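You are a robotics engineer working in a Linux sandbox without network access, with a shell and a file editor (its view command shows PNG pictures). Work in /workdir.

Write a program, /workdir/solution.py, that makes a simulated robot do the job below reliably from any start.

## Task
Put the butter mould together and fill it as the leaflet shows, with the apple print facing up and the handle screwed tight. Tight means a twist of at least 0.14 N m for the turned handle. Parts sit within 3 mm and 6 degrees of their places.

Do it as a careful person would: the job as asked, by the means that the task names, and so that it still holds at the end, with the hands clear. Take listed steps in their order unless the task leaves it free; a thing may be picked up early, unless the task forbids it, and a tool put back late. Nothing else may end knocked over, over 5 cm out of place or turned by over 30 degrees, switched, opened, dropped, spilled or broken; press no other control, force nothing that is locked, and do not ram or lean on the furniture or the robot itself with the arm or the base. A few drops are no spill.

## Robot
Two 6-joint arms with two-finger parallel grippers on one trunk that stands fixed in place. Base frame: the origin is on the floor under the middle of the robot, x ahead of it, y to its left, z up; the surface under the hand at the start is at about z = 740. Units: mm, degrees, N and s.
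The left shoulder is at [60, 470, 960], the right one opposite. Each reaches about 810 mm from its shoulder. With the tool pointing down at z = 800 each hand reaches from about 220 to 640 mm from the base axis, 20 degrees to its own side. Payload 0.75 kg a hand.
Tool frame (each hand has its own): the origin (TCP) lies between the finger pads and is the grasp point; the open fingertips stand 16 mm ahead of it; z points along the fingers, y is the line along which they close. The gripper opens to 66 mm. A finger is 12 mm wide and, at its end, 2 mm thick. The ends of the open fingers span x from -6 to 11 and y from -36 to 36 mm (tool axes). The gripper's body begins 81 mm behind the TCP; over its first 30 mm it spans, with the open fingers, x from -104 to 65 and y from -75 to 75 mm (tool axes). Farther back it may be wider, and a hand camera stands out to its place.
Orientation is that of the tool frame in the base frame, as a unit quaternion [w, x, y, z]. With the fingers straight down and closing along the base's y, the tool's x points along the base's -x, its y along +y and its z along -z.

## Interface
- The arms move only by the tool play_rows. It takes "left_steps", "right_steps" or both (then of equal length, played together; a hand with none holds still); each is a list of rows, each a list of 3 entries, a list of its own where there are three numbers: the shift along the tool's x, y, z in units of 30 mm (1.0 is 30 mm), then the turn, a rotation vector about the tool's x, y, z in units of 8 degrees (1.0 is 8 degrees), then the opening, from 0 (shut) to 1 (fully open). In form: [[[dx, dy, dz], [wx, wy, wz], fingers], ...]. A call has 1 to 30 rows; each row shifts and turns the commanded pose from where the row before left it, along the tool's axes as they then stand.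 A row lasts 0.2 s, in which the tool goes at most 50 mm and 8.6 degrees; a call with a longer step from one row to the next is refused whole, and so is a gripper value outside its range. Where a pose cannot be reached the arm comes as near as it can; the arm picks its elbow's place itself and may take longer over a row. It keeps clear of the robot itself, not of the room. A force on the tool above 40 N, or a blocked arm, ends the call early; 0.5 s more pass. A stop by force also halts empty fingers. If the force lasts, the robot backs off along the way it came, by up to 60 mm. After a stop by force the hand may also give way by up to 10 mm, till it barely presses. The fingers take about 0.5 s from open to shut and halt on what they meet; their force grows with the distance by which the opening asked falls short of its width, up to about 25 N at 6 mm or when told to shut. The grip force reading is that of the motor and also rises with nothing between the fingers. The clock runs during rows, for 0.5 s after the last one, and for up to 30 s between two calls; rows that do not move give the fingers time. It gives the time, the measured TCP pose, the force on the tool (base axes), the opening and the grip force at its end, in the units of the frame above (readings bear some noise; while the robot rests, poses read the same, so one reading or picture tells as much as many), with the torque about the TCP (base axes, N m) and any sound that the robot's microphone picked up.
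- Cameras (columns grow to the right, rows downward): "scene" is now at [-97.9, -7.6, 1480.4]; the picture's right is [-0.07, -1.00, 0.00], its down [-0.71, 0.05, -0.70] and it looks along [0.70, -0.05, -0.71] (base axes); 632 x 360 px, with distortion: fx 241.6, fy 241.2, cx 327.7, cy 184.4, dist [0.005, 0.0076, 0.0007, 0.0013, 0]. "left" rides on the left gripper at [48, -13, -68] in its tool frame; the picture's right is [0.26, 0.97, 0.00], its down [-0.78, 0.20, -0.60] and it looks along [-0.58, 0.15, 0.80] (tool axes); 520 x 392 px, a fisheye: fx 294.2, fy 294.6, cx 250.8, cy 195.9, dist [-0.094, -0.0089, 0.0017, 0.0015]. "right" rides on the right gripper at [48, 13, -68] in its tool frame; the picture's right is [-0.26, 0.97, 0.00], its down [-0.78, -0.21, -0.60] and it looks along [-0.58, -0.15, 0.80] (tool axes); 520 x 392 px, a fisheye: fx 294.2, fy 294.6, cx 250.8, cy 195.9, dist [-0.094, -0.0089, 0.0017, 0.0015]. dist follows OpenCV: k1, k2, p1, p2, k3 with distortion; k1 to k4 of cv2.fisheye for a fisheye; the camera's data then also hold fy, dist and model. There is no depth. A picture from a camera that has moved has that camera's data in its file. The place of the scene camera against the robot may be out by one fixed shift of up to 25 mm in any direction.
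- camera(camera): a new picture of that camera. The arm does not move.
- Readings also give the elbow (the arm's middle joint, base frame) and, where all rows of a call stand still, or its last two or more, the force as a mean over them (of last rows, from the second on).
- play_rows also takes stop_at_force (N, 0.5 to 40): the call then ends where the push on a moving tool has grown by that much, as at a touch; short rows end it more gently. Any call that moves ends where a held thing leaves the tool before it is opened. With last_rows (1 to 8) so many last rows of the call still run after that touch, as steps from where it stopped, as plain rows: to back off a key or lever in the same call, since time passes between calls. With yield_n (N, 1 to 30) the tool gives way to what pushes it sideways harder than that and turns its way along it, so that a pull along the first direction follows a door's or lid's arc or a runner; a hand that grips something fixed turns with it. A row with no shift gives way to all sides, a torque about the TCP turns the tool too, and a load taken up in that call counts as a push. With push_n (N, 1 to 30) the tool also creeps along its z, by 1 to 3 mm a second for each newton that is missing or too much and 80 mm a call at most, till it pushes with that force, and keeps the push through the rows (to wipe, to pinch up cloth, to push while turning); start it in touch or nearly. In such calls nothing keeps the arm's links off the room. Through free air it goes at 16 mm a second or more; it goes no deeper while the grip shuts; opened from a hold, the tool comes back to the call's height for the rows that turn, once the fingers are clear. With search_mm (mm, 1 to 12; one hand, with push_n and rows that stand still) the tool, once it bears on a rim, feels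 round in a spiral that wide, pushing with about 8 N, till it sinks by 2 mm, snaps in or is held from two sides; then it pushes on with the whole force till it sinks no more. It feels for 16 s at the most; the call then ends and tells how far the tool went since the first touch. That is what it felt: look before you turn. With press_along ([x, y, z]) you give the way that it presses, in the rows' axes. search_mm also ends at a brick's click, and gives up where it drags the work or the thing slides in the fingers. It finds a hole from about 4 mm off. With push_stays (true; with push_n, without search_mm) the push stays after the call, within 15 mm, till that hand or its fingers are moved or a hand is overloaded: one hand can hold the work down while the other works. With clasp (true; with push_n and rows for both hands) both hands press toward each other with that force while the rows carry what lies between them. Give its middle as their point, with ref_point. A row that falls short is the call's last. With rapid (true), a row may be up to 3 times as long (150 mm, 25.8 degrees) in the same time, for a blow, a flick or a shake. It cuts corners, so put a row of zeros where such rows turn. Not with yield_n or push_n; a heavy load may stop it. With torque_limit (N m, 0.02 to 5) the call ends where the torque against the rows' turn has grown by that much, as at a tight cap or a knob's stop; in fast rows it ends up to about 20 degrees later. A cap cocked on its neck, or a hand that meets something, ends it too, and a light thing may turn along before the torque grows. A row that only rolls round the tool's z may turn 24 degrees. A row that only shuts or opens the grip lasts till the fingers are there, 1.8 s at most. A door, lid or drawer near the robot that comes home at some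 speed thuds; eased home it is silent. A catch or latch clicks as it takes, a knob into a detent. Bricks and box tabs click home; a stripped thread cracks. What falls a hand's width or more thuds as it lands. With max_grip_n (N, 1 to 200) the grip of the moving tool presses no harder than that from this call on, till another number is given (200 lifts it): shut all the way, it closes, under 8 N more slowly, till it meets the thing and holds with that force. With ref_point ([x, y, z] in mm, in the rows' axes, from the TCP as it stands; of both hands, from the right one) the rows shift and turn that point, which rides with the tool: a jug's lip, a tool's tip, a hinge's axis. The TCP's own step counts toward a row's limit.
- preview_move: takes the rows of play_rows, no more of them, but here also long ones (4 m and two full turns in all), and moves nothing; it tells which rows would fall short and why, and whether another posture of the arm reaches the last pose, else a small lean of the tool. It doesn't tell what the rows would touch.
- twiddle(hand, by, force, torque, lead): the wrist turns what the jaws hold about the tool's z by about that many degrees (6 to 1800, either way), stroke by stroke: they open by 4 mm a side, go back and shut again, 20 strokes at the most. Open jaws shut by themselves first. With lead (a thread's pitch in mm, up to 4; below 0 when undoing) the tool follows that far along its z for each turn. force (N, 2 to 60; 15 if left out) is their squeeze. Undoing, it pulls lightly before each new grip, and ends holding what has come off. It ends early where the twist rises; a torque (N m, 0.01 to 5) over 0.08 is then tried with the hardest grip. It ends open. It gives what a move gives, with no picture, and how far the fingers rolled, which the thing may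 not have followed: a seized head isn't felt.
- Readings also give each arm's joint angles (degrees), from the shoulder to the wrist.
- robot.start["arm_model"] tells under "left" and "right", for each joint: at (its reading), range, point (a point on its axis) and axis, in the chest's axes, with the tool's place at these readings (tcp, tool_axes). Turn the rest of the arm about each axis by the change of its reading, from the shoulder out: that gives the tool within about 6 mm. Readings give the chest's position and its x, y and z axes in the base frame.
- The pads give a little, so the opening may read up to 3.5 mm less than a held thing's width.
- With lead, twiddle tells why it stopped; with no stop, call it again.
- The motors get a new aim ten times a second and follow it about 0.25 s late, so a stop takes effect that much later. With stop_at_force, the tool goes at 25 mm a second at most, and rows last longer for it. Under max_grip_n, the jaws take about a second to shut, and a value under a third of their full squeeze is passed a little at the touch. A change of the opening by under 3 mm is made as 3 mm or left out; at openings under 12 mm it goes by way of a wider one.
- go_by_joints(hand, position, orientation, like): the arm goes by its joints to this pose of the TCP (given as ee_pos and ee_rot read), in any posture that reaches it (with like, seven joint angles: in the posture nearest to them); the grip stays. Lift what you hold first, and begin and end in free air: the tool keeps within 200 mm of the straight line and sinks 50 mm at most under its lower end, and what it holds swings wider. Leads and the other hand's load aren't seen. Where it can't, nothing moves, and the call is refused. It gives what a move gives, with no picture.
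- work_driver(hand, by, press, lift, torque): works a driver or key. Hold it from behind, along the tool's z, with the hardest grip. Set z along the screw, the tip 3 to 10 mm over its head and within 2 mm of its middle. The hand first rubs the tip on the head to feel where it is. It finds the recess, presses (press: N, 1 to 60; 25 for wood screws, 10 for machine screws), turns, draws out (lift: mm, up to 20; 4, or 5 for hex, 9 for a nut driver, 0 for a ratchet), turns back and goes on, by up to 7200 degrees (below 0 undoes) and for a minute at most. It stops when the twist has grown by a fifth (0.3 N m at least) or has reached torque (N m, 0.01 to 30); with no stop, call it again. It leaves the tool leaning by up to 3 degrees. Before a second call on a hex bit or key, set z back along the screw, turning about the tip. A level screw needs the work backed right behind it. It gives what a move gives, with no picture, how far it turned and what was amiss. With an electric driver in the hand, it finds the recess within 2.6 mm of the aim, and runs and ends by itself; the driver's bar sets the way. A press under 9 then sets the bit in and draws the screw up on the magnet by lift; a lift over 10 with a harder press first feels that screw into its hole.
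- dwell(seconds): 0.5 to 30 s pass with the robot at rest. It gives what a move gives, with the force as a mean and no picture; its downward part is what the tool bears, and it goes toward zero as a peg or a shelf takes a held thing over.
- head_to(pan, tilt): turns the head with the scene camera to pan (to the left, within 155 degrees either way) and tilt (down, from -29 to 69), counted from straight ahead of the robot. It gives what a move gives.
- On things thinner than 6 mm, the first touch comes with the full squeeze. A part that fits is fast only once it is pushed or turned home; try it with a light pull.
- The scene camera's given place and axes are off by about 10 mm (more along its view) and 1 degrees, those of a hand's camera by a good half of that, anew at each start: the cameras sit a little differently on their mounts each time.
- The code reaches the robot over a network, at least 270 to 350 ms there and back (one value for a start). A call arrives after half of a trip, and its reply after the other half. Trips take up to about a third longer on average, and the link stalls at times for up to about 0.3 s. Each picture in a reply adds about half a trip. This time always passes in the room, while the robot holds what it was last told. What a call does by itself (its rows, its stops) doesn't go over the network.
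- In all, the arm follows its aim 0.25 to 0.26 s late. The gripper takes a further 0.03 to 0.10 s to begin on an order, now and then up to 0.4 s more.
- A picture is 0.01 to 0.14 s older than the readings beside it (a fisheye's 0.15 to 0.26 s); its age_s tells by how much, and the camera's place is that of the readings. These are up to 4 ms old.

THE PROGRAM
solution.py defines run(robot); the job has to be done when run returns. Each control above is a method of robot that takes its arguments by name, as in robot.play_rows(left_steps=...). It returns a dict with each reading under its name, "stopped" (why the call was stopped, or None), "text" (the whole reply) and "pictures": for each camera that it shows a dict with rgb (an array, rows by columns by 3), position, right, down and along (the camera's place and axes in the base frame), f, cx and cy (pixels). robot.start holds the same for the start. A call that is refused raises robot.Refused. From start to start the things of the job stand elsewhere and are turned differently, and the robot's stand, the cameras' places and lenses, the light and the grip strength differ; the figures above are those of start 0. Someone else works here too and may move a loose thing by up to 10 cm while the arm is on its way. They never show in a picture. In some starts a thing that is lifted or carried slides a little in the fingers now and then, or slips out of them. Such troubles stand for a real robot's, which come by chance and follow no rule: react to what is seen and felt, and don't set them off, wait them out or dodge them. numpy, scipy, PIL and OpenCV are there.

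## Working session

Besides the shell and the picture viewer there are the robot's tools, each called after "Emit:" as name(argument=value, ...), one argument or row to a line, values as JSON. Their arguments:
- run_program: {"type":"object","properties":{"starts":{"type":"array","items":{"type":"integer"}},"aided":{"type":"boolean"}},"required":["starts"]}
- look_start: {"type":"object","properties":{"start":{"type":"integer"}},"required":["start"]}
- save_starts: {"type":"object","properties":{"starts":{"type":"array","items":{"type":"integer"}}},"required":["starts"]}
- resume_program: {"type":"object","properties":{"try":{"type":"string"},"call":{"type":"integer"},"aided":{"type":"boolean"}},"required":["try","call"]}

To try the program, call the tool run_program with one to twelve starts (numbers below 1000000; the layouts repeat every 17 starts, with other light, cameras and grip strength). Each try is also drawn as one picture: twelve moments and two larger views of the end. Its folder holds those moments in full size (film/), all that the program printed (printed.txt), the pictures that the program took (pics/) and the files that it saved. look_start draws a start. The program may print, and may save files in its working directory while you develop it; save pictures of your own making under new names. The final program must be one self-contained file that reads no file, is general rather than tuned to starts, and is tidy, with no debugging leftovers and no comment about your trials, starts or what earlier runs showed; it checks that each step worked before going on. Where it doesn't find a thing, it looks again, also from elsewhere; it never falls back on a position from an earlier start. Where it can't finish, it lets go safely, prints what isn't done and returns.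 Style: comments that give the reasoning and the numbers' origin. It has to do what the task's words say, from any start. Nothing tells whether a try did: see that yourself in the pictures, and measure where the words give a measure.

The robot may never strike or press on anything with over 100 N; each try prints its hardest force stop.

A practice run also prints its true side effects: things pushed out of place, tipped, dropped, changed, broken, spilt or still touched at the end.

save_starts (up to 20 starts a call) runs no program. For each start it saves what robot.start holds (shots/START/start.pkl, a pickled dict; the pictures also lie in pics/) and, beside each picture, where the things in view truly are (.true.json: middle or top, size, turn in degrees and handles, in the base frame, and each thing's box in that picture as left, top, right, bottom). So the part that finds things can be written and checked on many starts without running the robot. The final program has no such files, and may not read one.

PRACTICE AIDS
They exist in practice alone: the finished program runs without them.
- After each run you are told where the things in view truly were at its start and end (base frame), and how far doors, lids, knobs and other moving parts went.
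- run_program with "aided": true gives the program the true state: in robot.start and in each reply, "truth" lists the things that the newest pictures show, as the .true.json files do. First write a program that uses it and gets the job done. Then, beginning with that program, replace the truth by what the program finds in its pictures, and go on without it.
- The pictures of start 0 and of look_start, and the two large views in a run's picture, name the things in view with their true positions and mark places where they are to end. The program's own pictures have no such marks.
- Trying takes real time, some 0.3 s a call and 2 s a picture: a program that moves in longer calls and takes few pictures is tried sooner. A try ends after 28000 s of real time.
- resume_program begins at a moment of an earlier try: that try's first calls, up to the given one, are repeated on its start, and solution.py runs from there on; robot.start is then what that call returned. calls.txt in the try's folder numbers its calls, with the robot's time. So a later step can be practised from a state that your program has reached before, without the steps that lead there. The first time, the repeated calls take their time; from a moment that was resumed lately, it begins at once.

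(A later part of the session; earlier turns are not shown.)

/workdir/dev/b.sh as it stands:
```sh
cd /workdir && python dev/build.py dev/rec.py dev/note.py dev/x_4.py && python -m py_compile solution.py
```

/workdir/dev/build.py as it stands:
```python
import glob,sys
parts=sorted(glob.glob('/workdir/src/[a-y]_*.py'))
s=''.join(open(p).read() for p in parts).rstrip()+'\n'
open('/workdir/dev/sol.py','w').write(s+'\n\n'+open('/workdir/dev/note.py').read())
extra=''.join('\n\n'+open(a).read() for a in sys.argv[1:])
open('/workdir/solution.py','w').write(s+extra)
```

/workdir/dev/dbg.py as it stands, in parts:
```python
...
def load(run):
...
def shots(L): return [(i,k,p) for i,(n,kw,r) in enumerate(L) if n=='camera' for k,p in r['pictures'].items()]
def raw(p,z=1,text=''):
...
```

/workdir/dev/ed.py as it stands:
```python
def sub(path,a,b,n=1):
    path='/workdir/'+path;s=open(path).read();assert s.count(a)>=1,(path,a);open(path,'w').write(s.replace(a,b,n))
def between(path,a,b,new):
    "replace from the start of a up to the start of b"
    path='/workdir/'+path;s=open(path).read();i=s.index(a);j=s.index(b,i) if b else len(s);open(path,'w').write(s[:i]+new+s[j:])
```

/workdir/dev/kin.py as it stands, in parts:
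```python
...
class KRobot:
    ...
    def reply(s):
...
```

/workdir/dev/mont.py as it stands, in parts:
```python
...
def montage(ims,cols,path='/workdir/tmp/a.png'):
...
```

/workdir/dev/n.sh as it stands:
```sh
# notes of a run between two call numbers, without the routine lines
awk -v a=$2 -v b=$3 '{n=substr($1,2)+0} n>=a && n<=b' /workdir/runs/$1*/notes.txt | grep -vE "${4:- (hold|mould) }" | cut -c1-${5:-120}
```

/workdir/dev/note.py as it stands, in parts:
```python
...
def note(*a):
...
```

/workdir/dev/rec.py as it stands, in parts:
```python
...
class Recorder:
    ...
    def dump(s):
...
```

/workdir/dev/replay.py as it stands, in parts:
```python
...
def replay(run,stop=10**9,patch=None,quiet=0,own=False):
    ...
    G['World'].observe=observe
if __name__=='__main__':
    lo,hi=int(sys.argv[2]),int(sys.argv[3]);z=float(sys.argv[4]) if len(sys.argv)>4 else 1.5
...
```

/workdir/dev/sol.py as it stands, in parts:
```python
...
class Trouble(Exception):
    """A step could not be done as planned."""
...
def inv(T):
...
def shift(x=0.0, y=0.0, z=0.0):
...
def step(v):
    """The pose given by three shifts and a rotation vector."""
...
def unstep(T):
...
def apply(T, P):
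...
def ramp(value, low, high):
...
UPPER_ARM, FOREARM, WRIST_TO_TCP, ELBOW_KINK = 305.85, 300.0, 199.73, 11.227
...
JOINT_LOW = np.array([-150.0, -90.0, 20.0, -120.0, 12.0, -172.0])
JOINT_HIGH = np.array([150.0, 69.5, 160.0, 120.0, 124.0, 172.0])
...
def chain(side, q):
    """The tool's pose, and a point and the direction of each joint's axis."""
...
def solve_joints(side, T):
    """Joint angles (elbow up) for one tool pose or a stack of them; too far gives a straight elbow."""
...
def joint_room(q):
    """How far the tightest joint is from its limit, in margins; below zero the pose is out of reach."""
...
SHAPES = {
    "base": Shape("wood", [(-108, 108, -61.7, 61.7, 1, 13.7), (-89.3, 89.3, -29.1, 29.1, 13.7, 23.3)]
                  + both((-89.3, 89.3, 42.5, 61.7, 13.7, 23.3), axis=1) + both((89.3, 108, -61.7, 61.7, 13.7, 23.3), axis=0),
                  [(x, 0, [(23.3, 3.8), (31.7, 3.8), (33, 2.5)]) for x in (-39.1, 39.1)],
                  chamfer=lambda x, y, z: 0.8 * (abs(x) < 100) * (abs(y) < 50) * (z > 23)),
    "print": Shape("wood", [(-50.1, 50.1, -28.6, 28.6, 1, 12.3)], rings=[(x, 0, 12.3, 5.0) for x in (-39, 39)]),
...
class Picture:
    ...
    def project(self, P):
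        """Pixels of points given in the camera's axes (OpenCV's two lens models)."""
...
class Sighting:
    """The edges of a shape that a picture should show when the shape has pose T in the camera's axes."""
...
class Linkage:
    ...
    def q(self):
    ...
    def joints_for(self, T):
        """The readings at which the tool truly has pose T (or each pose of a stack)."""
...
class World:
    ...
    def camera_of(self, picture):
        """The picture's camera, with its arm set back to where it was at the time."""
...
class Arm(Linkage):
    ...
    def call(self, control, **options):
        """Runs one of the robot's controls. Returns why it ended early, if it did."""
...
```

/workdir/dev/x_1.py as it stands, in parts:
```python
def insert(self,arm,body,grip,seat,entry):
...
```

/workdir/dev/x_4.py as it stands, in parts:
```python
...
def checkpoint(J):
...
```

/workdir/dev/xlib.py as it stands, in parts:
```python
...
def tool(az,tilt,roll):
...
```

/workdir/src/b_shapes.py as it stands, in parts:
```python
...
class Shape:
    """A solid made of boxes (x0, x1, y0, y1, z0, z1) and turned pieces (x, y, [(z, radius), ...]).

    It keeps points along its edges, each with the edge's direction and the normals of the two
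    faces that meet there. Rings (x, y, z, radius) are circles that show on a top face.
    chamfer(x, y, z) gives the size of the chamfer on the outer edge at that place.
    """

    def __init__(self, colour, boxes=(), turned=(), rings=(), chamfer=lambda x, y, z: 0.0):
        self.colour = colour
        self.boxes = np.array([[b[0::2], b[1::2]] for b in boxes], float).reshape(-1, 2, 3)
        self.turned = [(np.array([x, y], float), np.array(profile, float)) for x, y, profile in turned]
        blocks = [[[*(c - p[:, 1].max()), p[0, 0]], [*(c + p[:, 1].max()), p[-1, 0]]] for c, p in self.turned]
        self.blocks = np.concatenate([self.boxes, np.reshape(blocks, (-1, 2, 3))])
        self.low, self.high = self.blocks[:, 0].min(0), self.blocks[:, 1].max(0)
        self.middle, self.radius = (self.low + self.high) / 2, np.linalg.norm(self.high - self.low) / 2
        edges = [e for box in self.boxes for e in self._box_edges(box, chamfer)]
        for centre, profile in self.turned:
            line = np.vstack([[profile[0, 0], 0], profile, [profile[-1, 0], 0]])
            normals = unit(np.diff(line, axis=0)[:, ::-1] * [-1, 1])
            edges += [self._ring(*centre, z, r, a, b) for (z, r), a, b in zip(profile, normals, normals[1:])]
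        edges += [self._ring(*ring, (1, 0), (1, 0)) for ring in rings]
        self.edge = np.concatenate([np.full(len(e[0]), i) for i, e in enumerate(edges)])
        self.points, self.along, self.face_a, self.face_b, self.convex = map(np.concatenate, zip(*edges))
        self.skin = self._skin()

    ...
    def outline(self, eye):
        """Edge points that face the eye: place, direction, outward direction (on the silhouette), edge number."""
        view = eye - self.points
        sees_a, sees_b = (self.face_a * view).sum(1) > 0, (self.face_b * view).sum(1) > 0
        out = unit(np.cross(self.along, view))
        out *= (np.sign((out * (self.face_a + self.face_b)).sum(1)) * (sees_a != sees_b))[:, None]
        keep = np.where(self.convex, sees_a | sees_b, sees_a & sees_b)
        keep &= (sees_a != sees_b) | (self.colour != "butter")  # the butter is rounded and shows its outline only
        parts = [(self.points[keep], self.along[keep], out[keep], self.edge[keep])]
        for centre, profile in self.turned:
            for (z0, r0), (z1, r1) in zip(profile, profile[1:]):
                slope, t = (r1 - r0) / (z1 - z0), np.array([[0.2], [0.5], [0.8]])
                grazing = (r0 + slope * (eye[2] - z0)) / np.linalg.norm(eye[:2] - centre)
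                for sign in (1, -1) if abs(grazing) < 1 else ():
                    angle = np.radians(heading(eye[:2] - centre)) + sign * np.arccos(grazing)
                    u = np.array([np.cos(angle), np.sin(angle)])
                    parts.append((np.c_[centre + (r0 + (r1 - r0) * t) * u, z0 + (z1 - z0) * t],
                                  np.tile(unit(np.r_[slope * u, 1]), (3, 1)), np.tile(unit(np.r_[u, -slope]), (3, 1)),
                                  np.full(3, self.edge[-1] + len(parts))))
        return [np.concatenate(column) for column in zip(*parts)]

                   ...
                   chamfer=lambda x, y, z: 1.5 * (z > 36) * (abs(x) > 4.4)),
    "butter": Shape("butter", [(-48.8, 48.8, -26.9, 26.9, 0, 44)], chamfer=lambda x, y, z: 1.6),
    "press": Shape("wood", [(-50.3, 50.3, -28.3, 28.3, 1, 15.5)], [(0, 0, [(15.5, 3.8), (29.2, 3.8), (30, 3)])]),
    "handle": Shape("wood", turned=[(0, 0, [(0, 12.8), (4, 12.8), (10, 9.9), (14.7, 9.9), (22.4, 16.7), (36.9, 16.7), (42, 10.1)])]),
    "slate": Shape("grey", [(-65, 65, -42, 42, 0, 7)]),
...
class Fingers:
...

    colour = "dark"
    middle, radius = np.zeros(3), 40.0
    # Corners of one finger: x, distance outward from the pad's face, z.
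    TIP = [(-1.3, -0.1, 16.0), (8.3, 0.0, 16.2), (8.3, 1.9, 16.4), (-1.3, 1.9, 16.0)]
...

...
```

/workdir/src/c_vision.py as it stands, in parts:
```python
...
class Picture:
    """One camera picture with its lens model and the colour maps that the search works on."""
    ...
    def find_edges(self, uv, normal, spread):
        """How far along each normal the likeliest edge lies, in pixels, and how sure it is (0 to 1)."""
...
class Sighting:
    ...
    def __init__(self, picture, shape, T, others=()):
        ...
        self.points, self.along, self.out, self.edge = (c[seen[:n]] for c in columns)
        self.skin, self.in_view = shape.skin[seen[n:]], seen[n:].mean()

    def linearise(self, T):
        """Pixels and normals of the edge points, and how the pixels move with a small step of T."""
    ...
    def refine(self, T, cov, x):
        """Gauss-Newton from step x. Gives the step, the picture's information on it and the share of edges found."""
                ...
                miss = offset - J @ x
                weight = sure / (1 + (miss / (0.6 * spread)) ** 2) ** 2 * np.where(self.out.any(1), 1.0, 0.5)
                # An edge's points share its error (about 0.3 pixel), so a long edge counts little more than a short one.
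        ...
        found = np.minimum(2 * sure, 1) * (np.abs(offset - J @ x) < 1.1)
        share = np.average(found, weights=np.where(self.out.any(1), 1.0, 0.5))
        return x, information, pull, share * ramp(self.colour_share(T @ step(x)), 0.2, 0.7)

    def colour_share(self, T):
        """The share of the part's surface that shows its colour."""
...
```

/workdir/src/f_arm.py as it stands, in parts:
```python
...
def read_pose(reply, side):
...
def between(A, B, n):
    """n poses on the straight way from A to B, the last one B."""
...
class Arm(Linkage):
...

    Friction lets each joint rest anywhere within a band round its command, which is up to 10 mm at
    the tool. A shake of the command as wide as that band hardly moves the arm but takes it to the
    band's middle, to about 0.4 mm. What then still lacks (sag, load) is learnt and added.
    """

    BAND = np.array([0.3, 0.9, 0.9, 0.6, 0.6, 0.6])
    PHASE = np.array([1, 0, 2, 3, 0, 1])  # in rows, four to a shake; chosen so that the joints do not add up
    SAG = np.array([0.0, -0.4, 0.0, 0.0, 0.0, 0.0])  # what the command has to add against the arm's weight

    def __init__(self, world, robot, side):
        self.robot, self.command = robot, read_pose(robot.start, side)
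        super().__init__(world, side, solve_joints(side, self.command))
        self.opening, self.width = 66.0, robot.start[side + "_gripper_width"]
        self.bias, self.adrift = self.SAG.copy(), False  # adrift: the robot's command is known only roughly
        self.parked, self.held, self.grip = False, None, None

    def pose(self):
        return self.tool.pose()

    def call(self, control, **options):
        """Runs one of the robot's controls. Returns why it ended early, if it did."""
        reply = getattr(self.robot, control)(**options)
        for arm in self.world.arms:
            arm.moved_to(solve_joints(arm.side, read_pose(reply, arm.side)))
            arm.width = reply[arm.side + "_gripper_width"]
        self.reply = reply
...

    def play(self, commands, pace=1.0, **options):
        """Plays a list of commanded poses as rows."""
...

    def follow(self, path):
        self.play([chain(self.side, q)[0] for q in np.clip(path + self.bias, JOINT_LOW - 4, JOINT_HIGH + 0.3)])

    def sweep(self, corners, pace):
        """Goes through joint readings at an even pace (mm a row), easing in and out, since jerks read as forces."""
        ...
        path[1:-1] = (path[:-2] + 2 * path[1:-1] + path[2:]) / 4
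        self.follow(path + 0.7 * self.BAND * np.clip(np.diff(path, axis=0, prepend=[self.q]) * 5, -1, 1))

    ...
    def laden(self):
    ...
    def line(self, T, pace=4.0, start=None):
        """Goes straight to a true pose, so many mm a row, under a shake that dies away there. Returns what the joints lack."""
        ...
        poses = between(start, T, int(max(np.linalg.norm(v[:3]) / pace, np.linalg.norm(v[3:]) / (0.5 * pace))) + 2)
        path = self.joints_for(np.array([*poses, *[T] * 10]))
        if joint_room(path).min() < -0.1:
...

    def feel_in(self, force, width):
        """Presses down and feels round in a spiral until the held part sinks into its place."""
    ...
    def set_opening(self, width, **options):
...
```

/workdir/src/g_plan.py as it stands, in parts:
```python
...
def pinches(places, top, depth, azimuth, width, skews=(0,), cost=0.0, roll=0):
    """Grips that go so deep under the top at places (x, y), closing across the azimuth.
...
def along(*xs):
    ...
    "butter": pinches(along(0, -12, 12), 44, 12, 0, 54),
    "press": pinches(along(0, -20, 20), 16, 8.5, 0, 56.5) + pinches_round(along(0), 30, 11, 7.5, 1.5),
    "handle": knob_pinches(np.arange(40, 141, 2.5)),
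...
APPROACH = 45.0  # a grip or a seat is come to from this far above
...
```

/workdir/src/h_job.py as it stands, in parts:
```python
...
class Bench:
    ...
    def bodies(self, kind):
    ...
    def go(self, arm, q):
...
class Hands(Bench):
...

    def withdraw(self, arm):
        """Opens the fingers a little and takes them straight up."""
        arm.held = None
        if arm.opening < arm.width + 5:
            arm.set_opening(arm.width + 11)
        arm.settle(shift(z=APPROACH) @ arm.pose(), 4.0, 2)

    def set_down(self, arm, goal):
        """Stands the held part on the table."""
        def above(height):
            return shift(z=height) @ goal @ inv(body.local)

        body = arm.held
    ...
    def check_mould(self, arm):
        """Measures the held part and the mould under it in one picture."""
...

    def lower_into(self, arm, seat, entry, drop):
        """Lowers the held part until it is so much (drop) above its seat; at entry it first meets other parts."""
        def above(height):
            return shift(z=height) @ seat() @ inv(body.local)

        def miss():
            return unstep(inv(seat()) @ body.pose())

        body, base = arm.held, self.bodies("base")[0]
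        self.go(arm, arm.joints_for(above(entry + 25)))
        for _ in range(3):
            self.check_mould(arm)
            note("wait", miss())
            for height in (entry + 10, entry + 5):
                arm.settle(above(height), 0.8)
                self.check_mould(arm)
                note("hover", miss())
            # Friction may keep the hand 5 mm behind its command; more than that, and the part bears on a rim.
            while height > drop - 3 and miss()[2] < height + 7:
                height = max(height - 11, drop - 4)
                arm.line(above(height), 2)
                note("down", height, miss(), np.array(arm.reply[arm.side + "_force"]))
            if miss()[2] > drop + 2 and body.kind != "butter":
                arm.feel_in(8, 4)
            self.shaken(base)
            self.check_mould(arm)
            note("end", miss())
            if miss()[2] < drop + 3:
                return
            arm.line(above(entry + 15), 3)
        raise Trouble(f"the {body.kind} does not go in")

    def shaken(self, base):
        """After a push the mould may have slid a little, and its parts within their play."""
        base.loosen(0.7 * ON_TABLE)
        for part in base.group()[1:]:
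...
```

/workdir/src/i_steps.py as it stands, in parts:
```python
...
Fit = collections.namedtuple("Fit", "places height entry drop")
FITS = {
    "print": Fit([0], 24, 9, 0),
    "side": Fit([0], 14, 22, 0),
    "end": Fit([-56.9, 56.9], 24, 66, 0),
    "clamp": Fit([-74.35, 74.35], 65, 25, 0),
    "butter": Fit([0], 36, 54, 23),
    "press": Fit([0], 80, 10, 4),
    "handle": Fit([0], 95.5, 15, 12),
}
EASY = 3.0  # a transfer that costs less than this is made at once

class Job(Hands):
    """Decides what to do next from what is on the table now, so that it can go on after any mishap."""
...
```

```bash
cd /workdir && python - <<'E'
import sys;sys.path.insert(0,'dev')
from ed import *
F='src/f_arm.py'
between(F,'    Friction lets each joint rest','    def pose(self):','''    Friction lets each joint rest anywhere within a band round its command, which is up to 10 mm at
    the tool. A shake of the command half as wide again as that band hardly moves the arm but takes it
    to the band's middle, to about 0.7 mm. What then still lacks (sag, load) is learnt and added.
    """

    # Half the band of each joint, measured by moving it to and fro: the hand 300 mm out from the shoulder, and 520 mm.
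    BAND_NEAR, BAND_FAR = np.array([[0.16, 0.6, 0.48, 0.24, 0.3, 0.26], [0.16, 0.95, 0.48, 0.24, 0.3, 0.26]])
    SAG_FAR = np.array([0.0, -0.7, 0.0, 0.0, 0.0, 0.0])  # what the command has to add against the arm's weight
    PHASE = np.array([1, 0, 2, 3, 0, 1])  # in rows, four to a shake; chosen so that the joints do not add up

    def __init__(self, world, robot, side):
        self.robot, self.command = robot, read_pose(robot.start, side)
        super().__init__(world, side, solve_joints(side, self.command))
        self.opening, self.width = 66.0, robot.start[side + "_gripper_width"]
        self.bias, self.lessons = np.zeros(6), 0  # lessons: how often the bias was corrected at this place
        self.adrift = False  # whether the robot's command is known only roughly
        self.parked, self.held, self.grip = False, None, None

    def friction(self, path):
        """The band and the sag at each of a path's joint readings."""
        out = UPPER_ARM * np.sin(np.radians(path[:, 1:2] + ELBOW_KINK)) + FOREARM * np.sin(np.radians(path[:, 1:2] + path[:, 2:3]))
        far = ramp(out, 300, 520)
        return self.BAND_NEAR + far * (self.BAND_FAR - self.BAND_NEAR), far * self.SAG_FAR

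''')
between(F,'    def follow(self, path):','    def sweep(','''    def follow(self, path, push):
        """Commands a path of joint readings; push is what each row adds against friction, in bands."""
        band, sag = self.friction(path)
        self.play([chain(self.side, q)[0] for q in np.clip(path + push * band + sag + self.bias, JOINT_LOW - 4, JOINT_HIGH + 0.3)])

''')
sub(F,"        self.follow(path + 0.7 * self.BAND * np.clip(np.diff(path, axis=0, prepend=[self.q]) * 5, -1, 1))",
"        self.follow(path, np.clip(np.diff(path, axis=0, prepend=[self.q]) * 5, -1, 1))\n        self.lessons = 0")
between(F,"        path = self.joints_for(np.array([*poses, *[T] * 10]))","    def feel_in(",'''        path = self.joints_for(np.array([*poses, *[T] * 12]))
        if joint_room(path).min() < -0.1:
            raise Trouble(f"the {self.side} arm cannot reach")
        k, width = np.arange(len(path))[:, None], 0.5 if self.laden() else 1.55
        self.follow(path, width * np.minimum((len(path) - 1 - k) / 14, 1) * np.cos((k + self.PHASE) * np.pi / 2))
        return path[-1] - self.q

    def settle(self, T, within=1.5, tries=4):
        """Goes straight to a pose in free air and corrects until it is that near (twice as much in height)."""
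        for _ in range(tries):
            lack, self.lessons = self.line(T), self.lessons + 1
            # A small lack is mostly the shake's own scatter, so it is averaged; a large one is taken nearly whole.
            error = np.linalg.norm((self.pose() - T)[:3, 3] * [1, 1, 0.5])
            self.bias += (0.85 if error > 2.5 else max(0.85 / self.lessons, 0.35)) * np.clip(lack, -2.5, 2.5)
            if self.adrift:
                self.command = chain(self.side, self.q + self.friction(self.q[None])[1][0])[0]
                self.bias, self.lessons, self.adrift = np.zeros(6), 0, False
            if error < within:
                break

''')
H='src/h_job.py'
between(H,'    def withdraw(self, arm):','    def set_down(','''    def withdraw(self, arm):
        """Opens the fingers a little and takes them straight up."""
        held, arm.held = arm.width, None
        if arm.opening < held + 5:
            arm.set_opening(held + 11)
            if arm.width < arm.opening - 4:
                # The fingers press on walls from within and would lift them: they go up barely open.
                note("WEDGED", held, arm.width)
                arm.set_opening(held + 1.5)
        arm.settle(shift(z=APPROACH) @ arm.pose(), 4.0, 2)

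''')
between(H,'    def lower_into(self, arm, seat, entry, drop):','    def shaken(','''    def lower_into(self, arm, seat, entry, drop):
        """Lowers the held part until it is so much (drop) above its seat; at entry it first meets other parts."""
        def above(height, aside=0.0):
            return shift(z=height) @ seat() @ shift(aside) @ inv(body.local)

        def miss():
            return unstep(inv(seat()) @ body.pose())

        body, base = arm.held, self.bodies("base")[0]
        self.go(arm, arm.joints_for(above(entry + 25)))
        for aside in (0, 0, 1.2, -1.2, 0):
            self.check_mould(arm)
            note("wait", miss())
            for height, within in ((entry + 11, 1.2), (entry + 5, 0.9)):
                arm.settle(above(height, aside), within)
                self.check_mould(arm)
                note("hover", miss())
            # An end that just misses the grooves spreads the sides; swayed along them, it lets them fall back onto it.
            sways = [0, 1.3, -1.3] if body.kind == "end" else []
            # The shake leaves the hand within 3 mm of its command; more than that, and the part bears on a rim.
            while height > drop and miss()[2] < height + 4.5:
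                height = max(height - (9 if sways or height > entry else 12), drop - 1)
                arm.line(above(height, sways.pop(0) if sways else aside * (height > entry - 10)), 2)
                note("down", height, miss(), np.array(arm.reply[arm.side + "_force"]))
            if miss()[2] > 4.5 and body.kind in ("print", "side"):
                arm.feel_in(8, 4)  # only the base is firm enough to be felt over
            self.shaken(base)
            self.check_mould(arm)
            note("end", miss())
            if miss()[2] < drop + 3.8:
                return
            arm.line(above(entry + 15), 3)
        raise Trouble(f"the {body.kind} does not go in")

''')
I='src/i_steps.py'
between(I,'FITS = {','EASY','''FITS = {
    "print": Fit([0], 24, 9, 0),
    "side": Fit([0], 14.3, 22, 0),
    "end": Fit([-56.9, 56.9], 24.7, 66, 0),
    "clamp": Fit([-74.35, 74.35], 66.5, 24, 0),
    "butter": Fit([0], 36, 54, 26),
    "press": Fit([0], 80, 10, 7),
    "handle": Fit([0], 95.5, 15, 12),
}
''')
sub('src/g_plan.py','"press": pinches(along(0, -20, 20), 16, 8.5, 0, 56.5)','"press": pinches(along(0, -20, 20), 16, 8, 0, 56.5)')
E
cat > dev/x_6.py <<'E'
_run=run
def run(robot):
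    global RESUME
    RESUME='/workdir/runs/023_start14/ck386.pkl'
    _restore=restore
    def r2(robot,path):
        J=_restore(robot,path)
        for a in J.arms: a.lessons=0;a.bias=a.bias-a.friction(a.q[None])[1][0]
        return J
    globals()['restore']=r2
    _run(robot)
E
python dev/build.py dev/rec.py dev/note.py dev/x_4.py dev/x_6.py
```

```text
(no output)
```

Emit:
resume_program(
  try="023_start14",
  call=386,
  aided=true,
)

```text
start 14: the program ran to its end; ended at 2224 s after 377 calls; force stops 0; side effects: none; picture: runs/026_start14/film.png
truly, at the start (base frame, mm): mould base middle [517.0, 34.0, 756.0], turned 164.0 degrees; apple print board middle [457.0, 332.0, 746.0], turned -63.0 degrees; grooved side middle [585.0, 245.0, 786.0], turned -70.0 degrees; end board middle [632.0, -192.0, 781.0], turned -32.0 degrees; mould clamp middle [582.0, -338.0, 759.0], turned 70.0 degrees; grooved side middle [637.0, 264.0, 786.0], turned 110.0 degrees; end board middle [676.0, -220.0, 781.0], turned -32.0 degrees; mould clamp middle [303.0, -179.0, 759.0], turned -168.0 degrees; butter block middle [470.0, -190.0, 769.0], turned -164.0 degrees; pressing board middle [289.0, 317.0, 755.0], turned -140.0 degrees; turned handle middle [419.0, -416.0, 757.0], turned -166.0 degrees; butter slate middle [466.0, -151.0, 743.0], turned -107.0 degrees; short rack middle [654.0, -206.0, 750.0], turned -122.0 degrees
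truly, at the end (base frame, mm): mould base middle [317.0, 7.0, 756.0], turned 164.0 degrees; grooved side middle [307.0, -27.0, 792.0], turned -15.0 degrees; end board middle [263.0, 23.0, 797.0], turned -16.0 degrees; mould clamp middle [246.0, 27.0, 823.0], turned -16.0 degrees; grooved side middle [327.0, 41.0, 792.0], turned 164.0 degrees; end board middle [372.0, -8.0, 797.0], turned -16.0 degrees; mould clamp middle [388.0, -12.0, 823.0], turned -17.0 degrees; pressing board middle [317.0, 7.0, 835.0], turned -16.0 degrees; turned handle middle [317.0, 7.0, 861.0], turned 163.0 degrees
[456] TROUBLE the handle is not seen in the hand
[558] TROUBLE not to be found: handle
[661] TROUBLE not to be found: handle
[763] TROUBLE not to be found: handle
```

```bash
cd /workdir && sh dev/n.sh 026_start14 0 999 ' (hold) ' 170; ls runs/026*
```

```text
[386] plan press 0.19 left [4.5 0.0 24.1 -0.0 -175.0 -0.0] 0
[390] confirm press 0.94 [0.8 -1.1 1.0 -0.0 -0.1 0.1]
[394] confirm press 0.91 [0.0 -0.4 0.3 -0.0 0.0 0.0]
[396] at grip [0.8 -0.1 -1.1 0.2 0.3 -0.1]
[397] gripped 56.0 27.7
[402] mould [('base', 0.97), ('clamp', 0.63), ('clamp', 0.8)]
[402] wait [-2.9 -2.7 36.7 -0.5 0.5 0.8]
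[406] mould [('base', 1.0), ('side', 0.85), ('clamp', 0.91), ('clamp', 0.9)]
[406] hover [-0.1 1.1 19.2 -0.3 -0.2 0.1]
[410] mould [('base', 1.0), ('side', 0.84), ('side', 0.73), ('clamp', 0.95), ('clamp', 0.91)]
[410] hover [0.5 -0.1 14.4 -0.0 0.0 0.0]
[411] down 6 [-0.4 0.2 8.6 0.3 0.3 -0.1] [1.5 -1.5 -0.2]
[412] mould [('side', 0.79), ('side', 0.84), ('clamp', 0.94), ('clamp', 0.9)]
[412] end [-0.7 -0.1 8.6 0.4 0.3 -0.2]
[415] confirm press 0.98 [-0.0 -0.2 0.0 -0.2 0.0 -0.1]
[415] seated press [0.2 -0.3 0.1 -0.2 0.1 -0.0]
[415] plan handle inf None
[415] nearer handle inf 1.11 carry right [-16.7 -15.3 24.9 -80.3 61.4 -80.3] 0
[419] confirm handle 0.88 [1.3 -0.5 -1.5 0.0 -0.0 -0.0]
[422] confirm handle 0.85 [0.4 -0.0 0.0 -0.0 -0.0 -0.0]
[423] at grip [0.2 0.8 -2.3 -0.1 -0.1 -0.4]
[424] gripped 32.5 28.0
[431] set down [0.5 -1.3 1.7 0.2 0.5 0.8]
[434] confirm handle 0.8 [0.6 0.2 1.3 0.1 0.0 0.6]
[434] plan handle 0.02 right [0.0 0.0 29.5 127.3 127.3 -0.0] 0
[436] confirm handle 0.76 [-1.3 -0.8 1.2 0.0 0.0 -0.3]
[439] confirm handle 0.74 [0.2 0.0 0.2 -0.0 0.0 0.7]
[441] at grip [0.1 0.9 -0.3 -0.2 0.3 -0.3]
[442] gripped 31.6 28.0
[447] mould [('base', 0.89), ('side', 0.73), ('side', 0.74), ('end', 0.91), ('end', 0.87), ('press', 0.67), ('clamp', 0.78), ('clamp', 0.91)]
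[447] wait [-7.2 0.5 47.0 0.8 2.7 -1.3]
[452] mould [('base', 0.84), ('side', 0.85), ('side', 0.74), ('end', 0.92), ('end', 0.83), ('press', 0.57), ('clamp', 0.81), ('clamp', 0.97)]
[452] hover [-0.4 0.7 20.0 0.2 0.2 -0.1]
[456] TROUBLE the handle is not seen in the hand
[465] find ['handle'] None None
[465] find ['handle'] None None
[465] find ['slate'] None None
[496] find ['handle'] None None
[496] find ['handle'] None None
[496] find ['slate'] 0.94 [454.1 -138.7 743.5]
[527] find ['handle'] None None
[527] find ['handle'] None None
[558] find ['handle'] None None
[558] find ['handle'] None None
[558] TROUBLE not to be found: handle
[568] find ['handle'] None None
[568] find ['handle'] None None
[599] find ['handle'] None None
[599] find ['handle'] None None
[630] find ['handle'] None None
[630] find ['handle'] None None
[661] find ['handle'] None None
[661] find ['handle'] None None
[661] TROUBLE not to be found: handle
[670] find ['handle'] None None
[670] find ['handle'] None None
[701] find ['handle'] None None
[701] find ['handle'] None None
[732] find ['handle'] None None
[732] find ['handle'] None None
[763] find ['handle'] None None
[763] find ['handle'] None None
[763] TROUBLE not to be found: handle
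calls.txt
ck386.pkl
ck415.pkl
ck434.pkl
film
film.png
log.pkl
notes.txt
pics
printed.txt
solution.py
```

```bash
cd /workdir && sh dev/n.sh 026_start14 420 457 'zzz' 100 | grep hold; cd dev && python - <<'E'
from dbg import *
L=load('026_start14');S={i+386:p for i,k,p in shots(L)}
print([i for i in S if 430<i<470])
montage([raw(S[i],1,i) for i in [i for i in S if 436<=i<=463][:9]],3)
E
```

```text
[426] hold 0.88 [-0.4 0.1 -1.0 -0.1 -0.1 -0.1]
[428] hold 0.56 [-0.4 0.1 -0.9 -0.1 0.2 -0.0]
[444] hold 0.61 [-0.3 0.3 2.2 -4.0 0.0 0.0]
[447] hold 0.62 [-0.3 0.4 2.5 -4.1 -0.3 0.0]
[452] hold 0.57 [-0.5 0.5 2.7 -4.2 -0.1 0.0]
[456] hold 0.0 [-0.5 0.4 2.7 -4.2 -0.1 0.0]
[434, 436, 439, 444, 447, 452, 456, 461, 463, 465, 467, 469]
```

View /workdir/tmp/a.png

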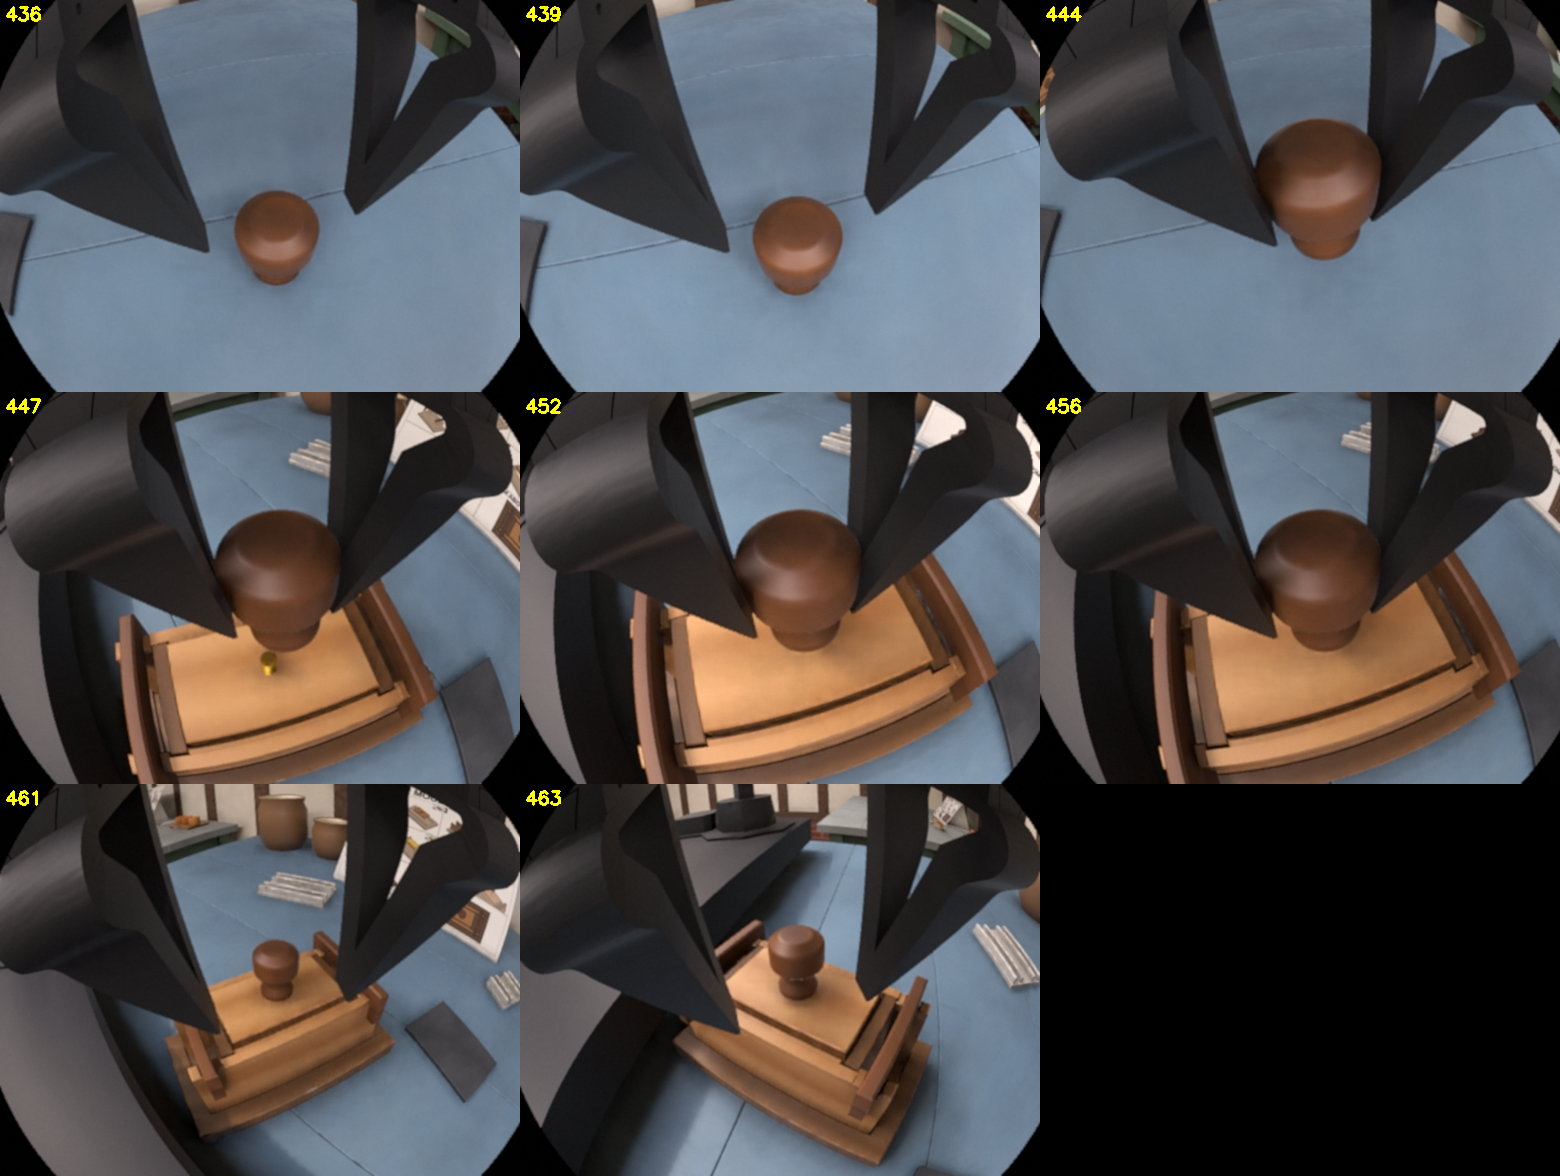

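```bash
cd /workdir/dev && cat > rp.py <<'E'
"replay with its own solution, collecting (picture, camera-relative pose of a kind, world snapshot)"
from replay import *
def collect(run,kind,stop=10**9,own=True):
    out=[]
    def patch(G):
        f0=G['World'].follow
        def follow(s,p,b,*a,**k):
            r=f0(s,p,b,*a,**k)
            if b.kind==kind: out.append((p,inv(s.camera_of(p).pose())@b.pose(),r,p.index-1+G.get('OFFSET',0)))
            return r
        G['World'].follow=follow
    replay(run,stop,patch,10**9,own);return out
def crop(p,P,z=4,R=75):
    uv=p.project(P);c=uv.mean(0).round().astype(int)
    im=np.clip(p.rgb[:,:,::-1]*1.5,0,255).astype(np.uint8)
    im=cv2.resize(cv2.getRectSubPix(im,(2*R+1,2*R+1),tuple(map(float,c))),None,fx=z,fy=z,interpolation=cv2.INTER_CUBIC)
    for u in uv-c+R: cv2.circle(im,tuple(np.round((u+.5)*z*16-8).astype(int)),16,(0,255,0),-1,cv2.LINE_AA,4)
    return cv2.rotate(im,cv2.ROTATE_180)
if __name__=='__main__':
    O=collect('026_start14','handle',75)
    pickle.dump([({k:v for k,v in p.__dict__.items() if k!='arm'},T,r,i) for p,T,r,i in O],open('/workdir/tmp/h.pkl','wb'))
    print([(i,round(r,2)) for p,T,r,i in O])
    montage([crop(p,apply(T,Sighting(p,SHAPES['handle'],T,[(SHAPES['handle'],T)]).points),3,85) for p,T,r,i in O if i in(422,426,428,439,444,452)],3)
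E
python rp.py
```

```text
[(419, np.float64(0.88)), (422, np.float64(0.85)), (426, np.float64(0.88)), (428, np.float64(0.56)), (434, np.float64(0.8)), (436, np.float64(0.76)), (439, np.float64(0.74)), (444, np.float64(0.61)), (447, np.float64(0.62)), (452, np.float64(0.57)), (456, 0.0)]
```

View /workdir/tmp/a.png

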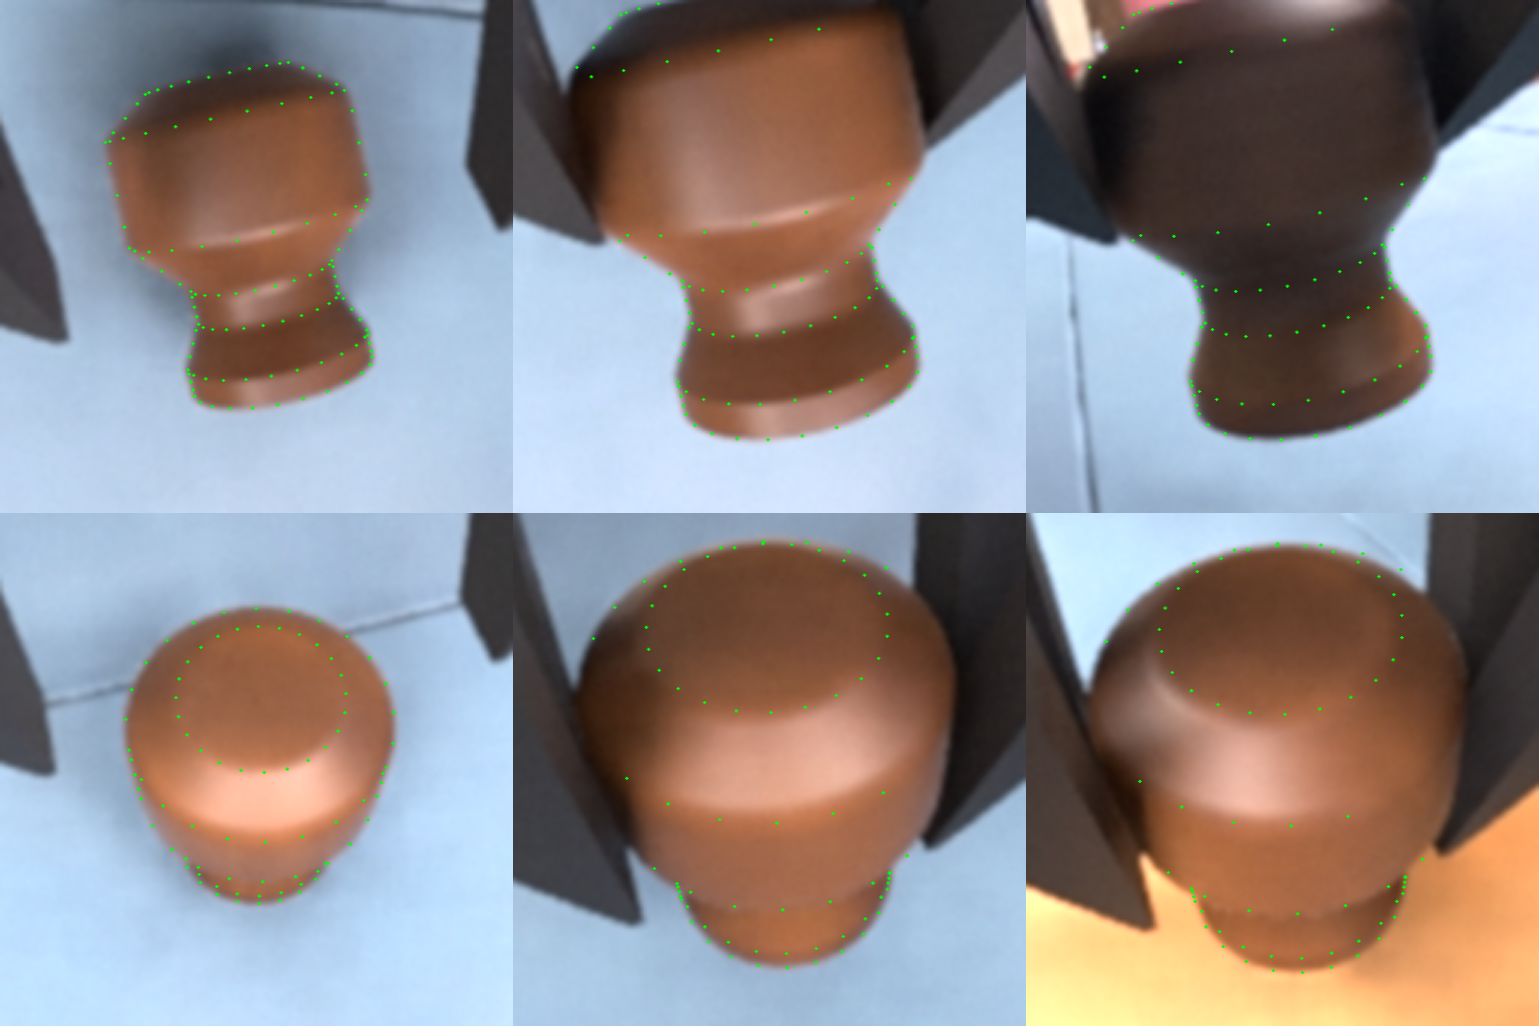

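```bash
cd /workdir && python - <<'E'
import sys;sys.path.insert(0,'dev')
from ed import *
B='src/b_shapes.py'
sub(B,'''    chamfer(x, y, z) gives the size of the chamfer on the outer edge at that place.
''','''    chamfer(x, y, z) gives the size of the chamfer on the outer edge at that place. inner is how much
    an edge within the outline counts against the outline itself: little where the edges are rounded.
''')
sub(B,'''chamfer=lambda x, y, z: 0.0):
        self.colour = colour''','''chamfer=lambda x, y, z: 0.0, inner=0.5):
        self.colour, self.inner = colour, inner''')
sub(B,'''        keep = np.where(self.convex, sees_a | sees_b, sees_a & sees_b)
        keep &= (sees_a != sees_b) | (self.colour != "butter")  # the butter is rounded and shows its outline only
''','''        keep = np.where(self.convex, sees_a | sees_b, sees_a & sees_b) & ((sees_a != sees_b) | (self.inner > 0))
''')
sub(B,'chamfer=lambda x, y, z: 1.6),','chamfer=lambda x, y, z: 1.6, inner=0),')
sub(B,'''    "handle": Shape("wood", turned=[(0, 0, [(0, 12.8), (4, 12.8), (10, 9.9), (14.7, 9.9), (22.4, 16.7), (36.9, 16.7), (42, 10.1)])]),''',
'''    "handle": Shape("wood", turned=[(0, 0, [(0, 12.8), (4, 12.8), (10, 9.9), (14.7, 9.9), (22.4, 16.7), (36.9, 16.7), (42, 10.1)])],
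                    inner=0.1),''')
sub(B,'''    colour = "dark"
''','''    colour, inner = "dark", 0.0
''')
C='src/c_vision.py'
sub(C,'''        self.skin, self.in_view''','''        self.weight = np.where(self.out.any(1), 1.0, shape.inner)
        self.skin, self.in_view''')
sub(C,'** 2 * np.where(self.out.any(1), 1.0, 0.5)','** 2 * self.weight')
sub(C,'weights=np.where(self.out.any(1), 1.0, 0.5))','weights=self.weight)')
E
sh dev/b.sh; cd dev; cat > t8.py <<'E'
from dbg import *
for d,T,r,i in pickle.load(open('/workdir/tmp/h.pkl','rb')):
    p=Picture.__new__(Picture);p.__dict__.update(d);S=SHAPES['handle'];s=Sighting(p,S,T,[(S,T)])
    x,I,pull,sh=s.refine(T,np.diag([1,1,1,2,2,.1])**2,np.zeros(6))
    uv,n,J=s.linearise(T@step(x));off,sure=p.find_edges(uv,n,1.0);rim=s.out.any(1)
    print(i,'old %.2f new %.2f col %.2f'%(r,sh,s.colour_share(T)),'rim',rim.sum(),'inner',(~rim).sum(),'sure %.2f near %.2f'%(np.minimum(2*sure[rim],1).mean(),(abs(off[rim])<1.1).mean()),x.round(1))
E
python t8.py
```

```text
419 old 0.88 new 0.95 col 0.97 rim 64 inner 55 sure 1.00 near 0.98 [ 0.1 -0.   0.1  0.1  0.5  0. ]
422 old 0.85 new 0.96 col 0.95 rim 62 inner 55 sure 1.00 near 1.00 [ 0.1 -0.   0.  -0.   0.2  0. ]
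426 old 0.88 new 0.95 col 0.81 rim 54 inner 44 sure 1.00 near 0.98 [-0.  -0.   0.   0.   0.2 -0. ]
428 old 0.56 new 0.66 col 0.62 rim 54 inner 44 sure 1.00 near 0.83 [-0.   0.   0.   0.1  0.2  0. ]
434 old 0.80 new 0.90 col 0.89 rim 58 inner 54 sure 1.00 near 0.93 [-0.   0.1  0.   0.3  0.3  0. ]
436 old 0.76 new 0.90 col 1.00 rim 39 inner 42 sure 0.99 near 0.97 [-0.1  0.1  0.4 -0.1  0.3  0. ]
439 old 0.74 new 0.92 col 1.00 rim 39 inner 42 sure 0.99 near 1.00 [-0.   0.   0.2 -0.1  0.1  0. ]
444 old 0.61 new 0.88 col 1.00 rim 33 inner 41 sure 0.95 near 0.97 [-0.2 -0.1 -0.1 -0.3  1.2  0. ]
447 old 0.62 new 0.80 col 1.00 rim 33 inner 40 sure 0.97 near 0.88 [-0.1 -0.1 -0.  -0.9  1.   0. ]
452 old 0.57 new 0.81 col 1.00 rim 33 inner 39 sure 0.97 near 0.88 [-0.1 -0.2 -0.3 -0.4  1.2  0. ]
456 old 0.00 new 0.80 col 1.00 rim 33 inner 39 sure 0.98 near 0.88 [-0.2 -0.2 -0.2 -0.4  1.4  0. ]
```

```bash
cd /workdir && head -3 runs/026_start14/calls.txt | cut -c1-200; sed -n '48,50p' runs/026_start14/calls.txt | cut -c1-200; sed -n '433,436p' runs/026_start14/calls.txt | cut -c1-200; sed -i 's/"handle": Fit(\[0\], 95.5, 15, 12)/"handle": Fit([0], 95.5, 15, 5)/' src/i_steps.py; cat > dev/x_6.py <<'E'
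RESUME='/workdir/runs/026_start14/ck434.pkl'
def tr(robot,c='scene'):
    r=robot.camera(camera=c)
    print([(t['name'][:8],t['centre'],t['yaw'],t['tilt'],t['foot_top_z']) for t in r.get('truth') or [] if t['name'] in('turned handle','pressing board','mould base')])
def fit(self,arm,seat):
    body,fit=arm.held,FITS[arm.held.kind]
    self.lower_into(arm,seat,fit.entry,fit.drop)
    checkpoint(self);tr(self.robot,arm.side)
    for k in range(3):
        arm.call('twiddle',hand=arm.side,by=360,force=15,torque=0.2,lead=2.5)
        t=arm.reply['text'];print([k for k in arm.reply if not k.startswith(('left','right','chest'))]);print(t if k==0 else '\n'.join(l for l in t.split('\n') if not l.startswith(('left','chest','head'))))
        print(unstep(inv(seat()@inv(body.local))@arm.pose()),arm.q)
        tr(self.robot,arm.side)
    raise SystemExit
Job.fit=fit
E
python dev/build.py dev/rec.py dev/note.py dev/x_4.py dev/x_6.py
```

```text
1 1.4 s head_to
2 8.1 s play_rows
3 12.6 s play_rows
48 108.2 s camera
49 111.5 s play_rows
50 111.8 s camera
433 1357.2 s play_rows
434 1357.5 s camera
435 1363.5 s play_rows
436 1363.8 s camera
```

Emit:
resume_program(
  try="026_start14",
  call=434,
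  aided=true,
)

```text
start 14: the program ran to its end; ended at 1559 s after 30 calls; force stops 0; side effects: butter handle is still touched; picture: runs/027_start14/film.png
truly, at the start (base frame, mm): mould base middle [517.0, 34.0, 756.0], turned 164.0 degrees; apple print board middle [457.0, 332.0, 746.0], turned -63.0 degrees; grooved side middle [585.0, 245.0, 786.0], turned -70.0 degrees; end board middle [632.0, -192.0, 781.0], turned -32.0 degrees; mould clamp middle [582.0, -338.0, 759.0], turned 70.0 degrees; grooved side middle [637.0, 264.0, 786.0], turned 110.0 degrees; end board middle [676.0, -220.0, 781.0], turned -32.0 degrees; mould clamp middle [303.0, -179.0, 759.0], turned -168.0 degrees; butter block middle [470.0, -190.0, 769.0], turned -164.0 degrees; pressing board middle [289.0, 317.0, 755.0], turned -140.0 degrees; turned handle middle [419.0, -416.0, 757.0], turned -166.0 degrees; butter slate middle [466.0, -151.0, 743.0], turned -107.0 degrees; short rack middle [654.0, -206.0, 750.0], turned -122.0 degrees
truly, at the end (base frame, mm): mould base middle [317.0, 7.0, 756.0], turned 164.0 degrees; grooved side middle [309.0, -26.0, 792.0], turned -16.0 degrees; end board middle [264.0, 24.0, 797.0], turned -16.0 degrees; mould clamp middle [247.0, 29.0, 824.0], turned -16.0 degrees; grooved side middle [328.0, 43.0, 792.0], turned 164.0 degrees; end board middle [373.0, -7.0, 797.0], turned -16.0 degrees; mould clamp middle [390.0, -11.0, 824.0], turned -16.0 degrees; pressing board middle [320.0, 10.0, 835.0], turned -17.0 degrees; turned handle middle [320.0, 10.0, 860.0], turned -85.0 degrees; butter slate middle [466.0, -151.0, 743.0], turned -107.0 degrees; long rack middle [606.0, 254.0, 750.0], turned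 -71.0 degrees; short rack middle [651.0, -205.0, 750.0], turned -122.0 degrees
e: [-0.11, 0.02, 0.12]
left_wrist_torque: [-0.04, 0.05, 0.0]
left_gripper_width: 65.8
left_gripper_force: 0.0
left_joint angles: [-35.3, -12.5, 0.0, 117.5, 3.4, 78.7, 7.1]
left_elbow: [54.0, 466.0, 1265.9]
right_ee_pos: [308.0, 22.7, 851.9]
right_ee_rot: [-0.026, 0.836, 0.548, 0.017]
right_force: [0.7, 7.1, 10.2]
right_mean force: [-2.86, -0.53, 8.05]
right_wrist_torque: [-0.48, -0.03, -0.07]
right_gripper_width: 65.0
right_gripper_force: 0.0
right_joint angles: [62.7, 44.3, 0.0, 61.6, 1.7, 71.0, 175.6]
right_elbow: [176.1, -246.0, 1133.0]
chest position: [-0.2, 0.0, 960.1]
chest axes: [[1.0, 0.0, 0.0002], [0.0, 1.0, 0.0], [-0.0002, 0.0, 1.0]]
head pan, tilt: [0.1, 47.9]
fingers rolled: 180.0
strokes: 5
[  -5.     7.4   12.     0.4   -1.9 -171.7] [ 62.7  44.3  61.6   1.7  71.  175.7]
[('mould ba', [317.0, 7.0, 756.0], 164.0, 0, [740.0, 773.0]), ('pressing', [321.0, 10.0, 833.0], -16.0, 0, [818.0, 848.0]), ('turned h', [321.0, 10.0, 858.0], -13.0, 0, [837.0, 879.0])]
['stopped', 'text', 'clock', 'head pan, tilt', 'fingers rolled', 'strokes', 'truth', 'pictures']
clock: 1523.5
right_ee_pos: [317.8, 18.5, 856.8]
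right_ee_rot: [-0.021, 0.838, 0.545, 0.013]
right_force: [2.6, 6.1, 1.1]
right_wrist_torque: [-0.27, -0.08, 0.02]
right_gripper_width: 28.3
right_gripper_force: 13.5
right_joint angles: [61.7, 44.6, 0.0, 60.0, 1.4, 72.9, 175.3]
right_elbow: [180.0, -246.9, 1131.8]
fingers rolled: 3.0
strokes: 3
stopped: the arm has no room for the strokes
[  -3.6   -3.1    7.1   -0.7   -1.7 -171.3] [ 61.7  44.7  59.8   1.5  73.  175.2]
[('mould ba', [317.0, 7.0, 756.0], 164.0, 0, [740.0, 773.0]), ('pressing', [321.0, 10.0, 835.0], -16.0, 0, [820.0, 850.0]), ('turned h', [321.0, 10.0, 860.0], -13.0, 0, [839.0, 881.0])]
['stopped', 'text', 'clock', 'head pan, tilt', 'fingers rolled', 'strokes', 'truth', 'pictures']
clock: 1558.6
right_ee_pos: [316.5, 17.7, 856.7]
right_ee_rot: [-0.02, 0.8, 0.599, 0.014]
right_force: [0.3, -1.0, -0.1]
right_wrist_torque: [0.16, -0.2, 0.05]
right_gripper_width: 28.6
right_gripper_force: 13.6
right_joint angles: [61.8, 44.4, 0.0, 60.4, 1.5, 72.7, 167.7]
right_elbow: [179.0, -248.1, 1132.9]
fingers rolled: 74.0
strokes: 4
stopped: the arm has no room for the strokes
[  -2.5   -2.     7.1   -0.6   -1.8 -178.9] [ 61.8  44.4  60.3   1.5  72.8 167.7]
[('mould ba', [317.0, 7.0, 756.0], 164.0, 0, [740.0, 773.0]), ('pressing', [320.0, 10.0, 835.0], -17.0, 0, [820.0, 850.0]), ('turned h', [320.0, 10.0, 860.0], -85.0, 0, [839.0, 881.0])]
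[464] END
```

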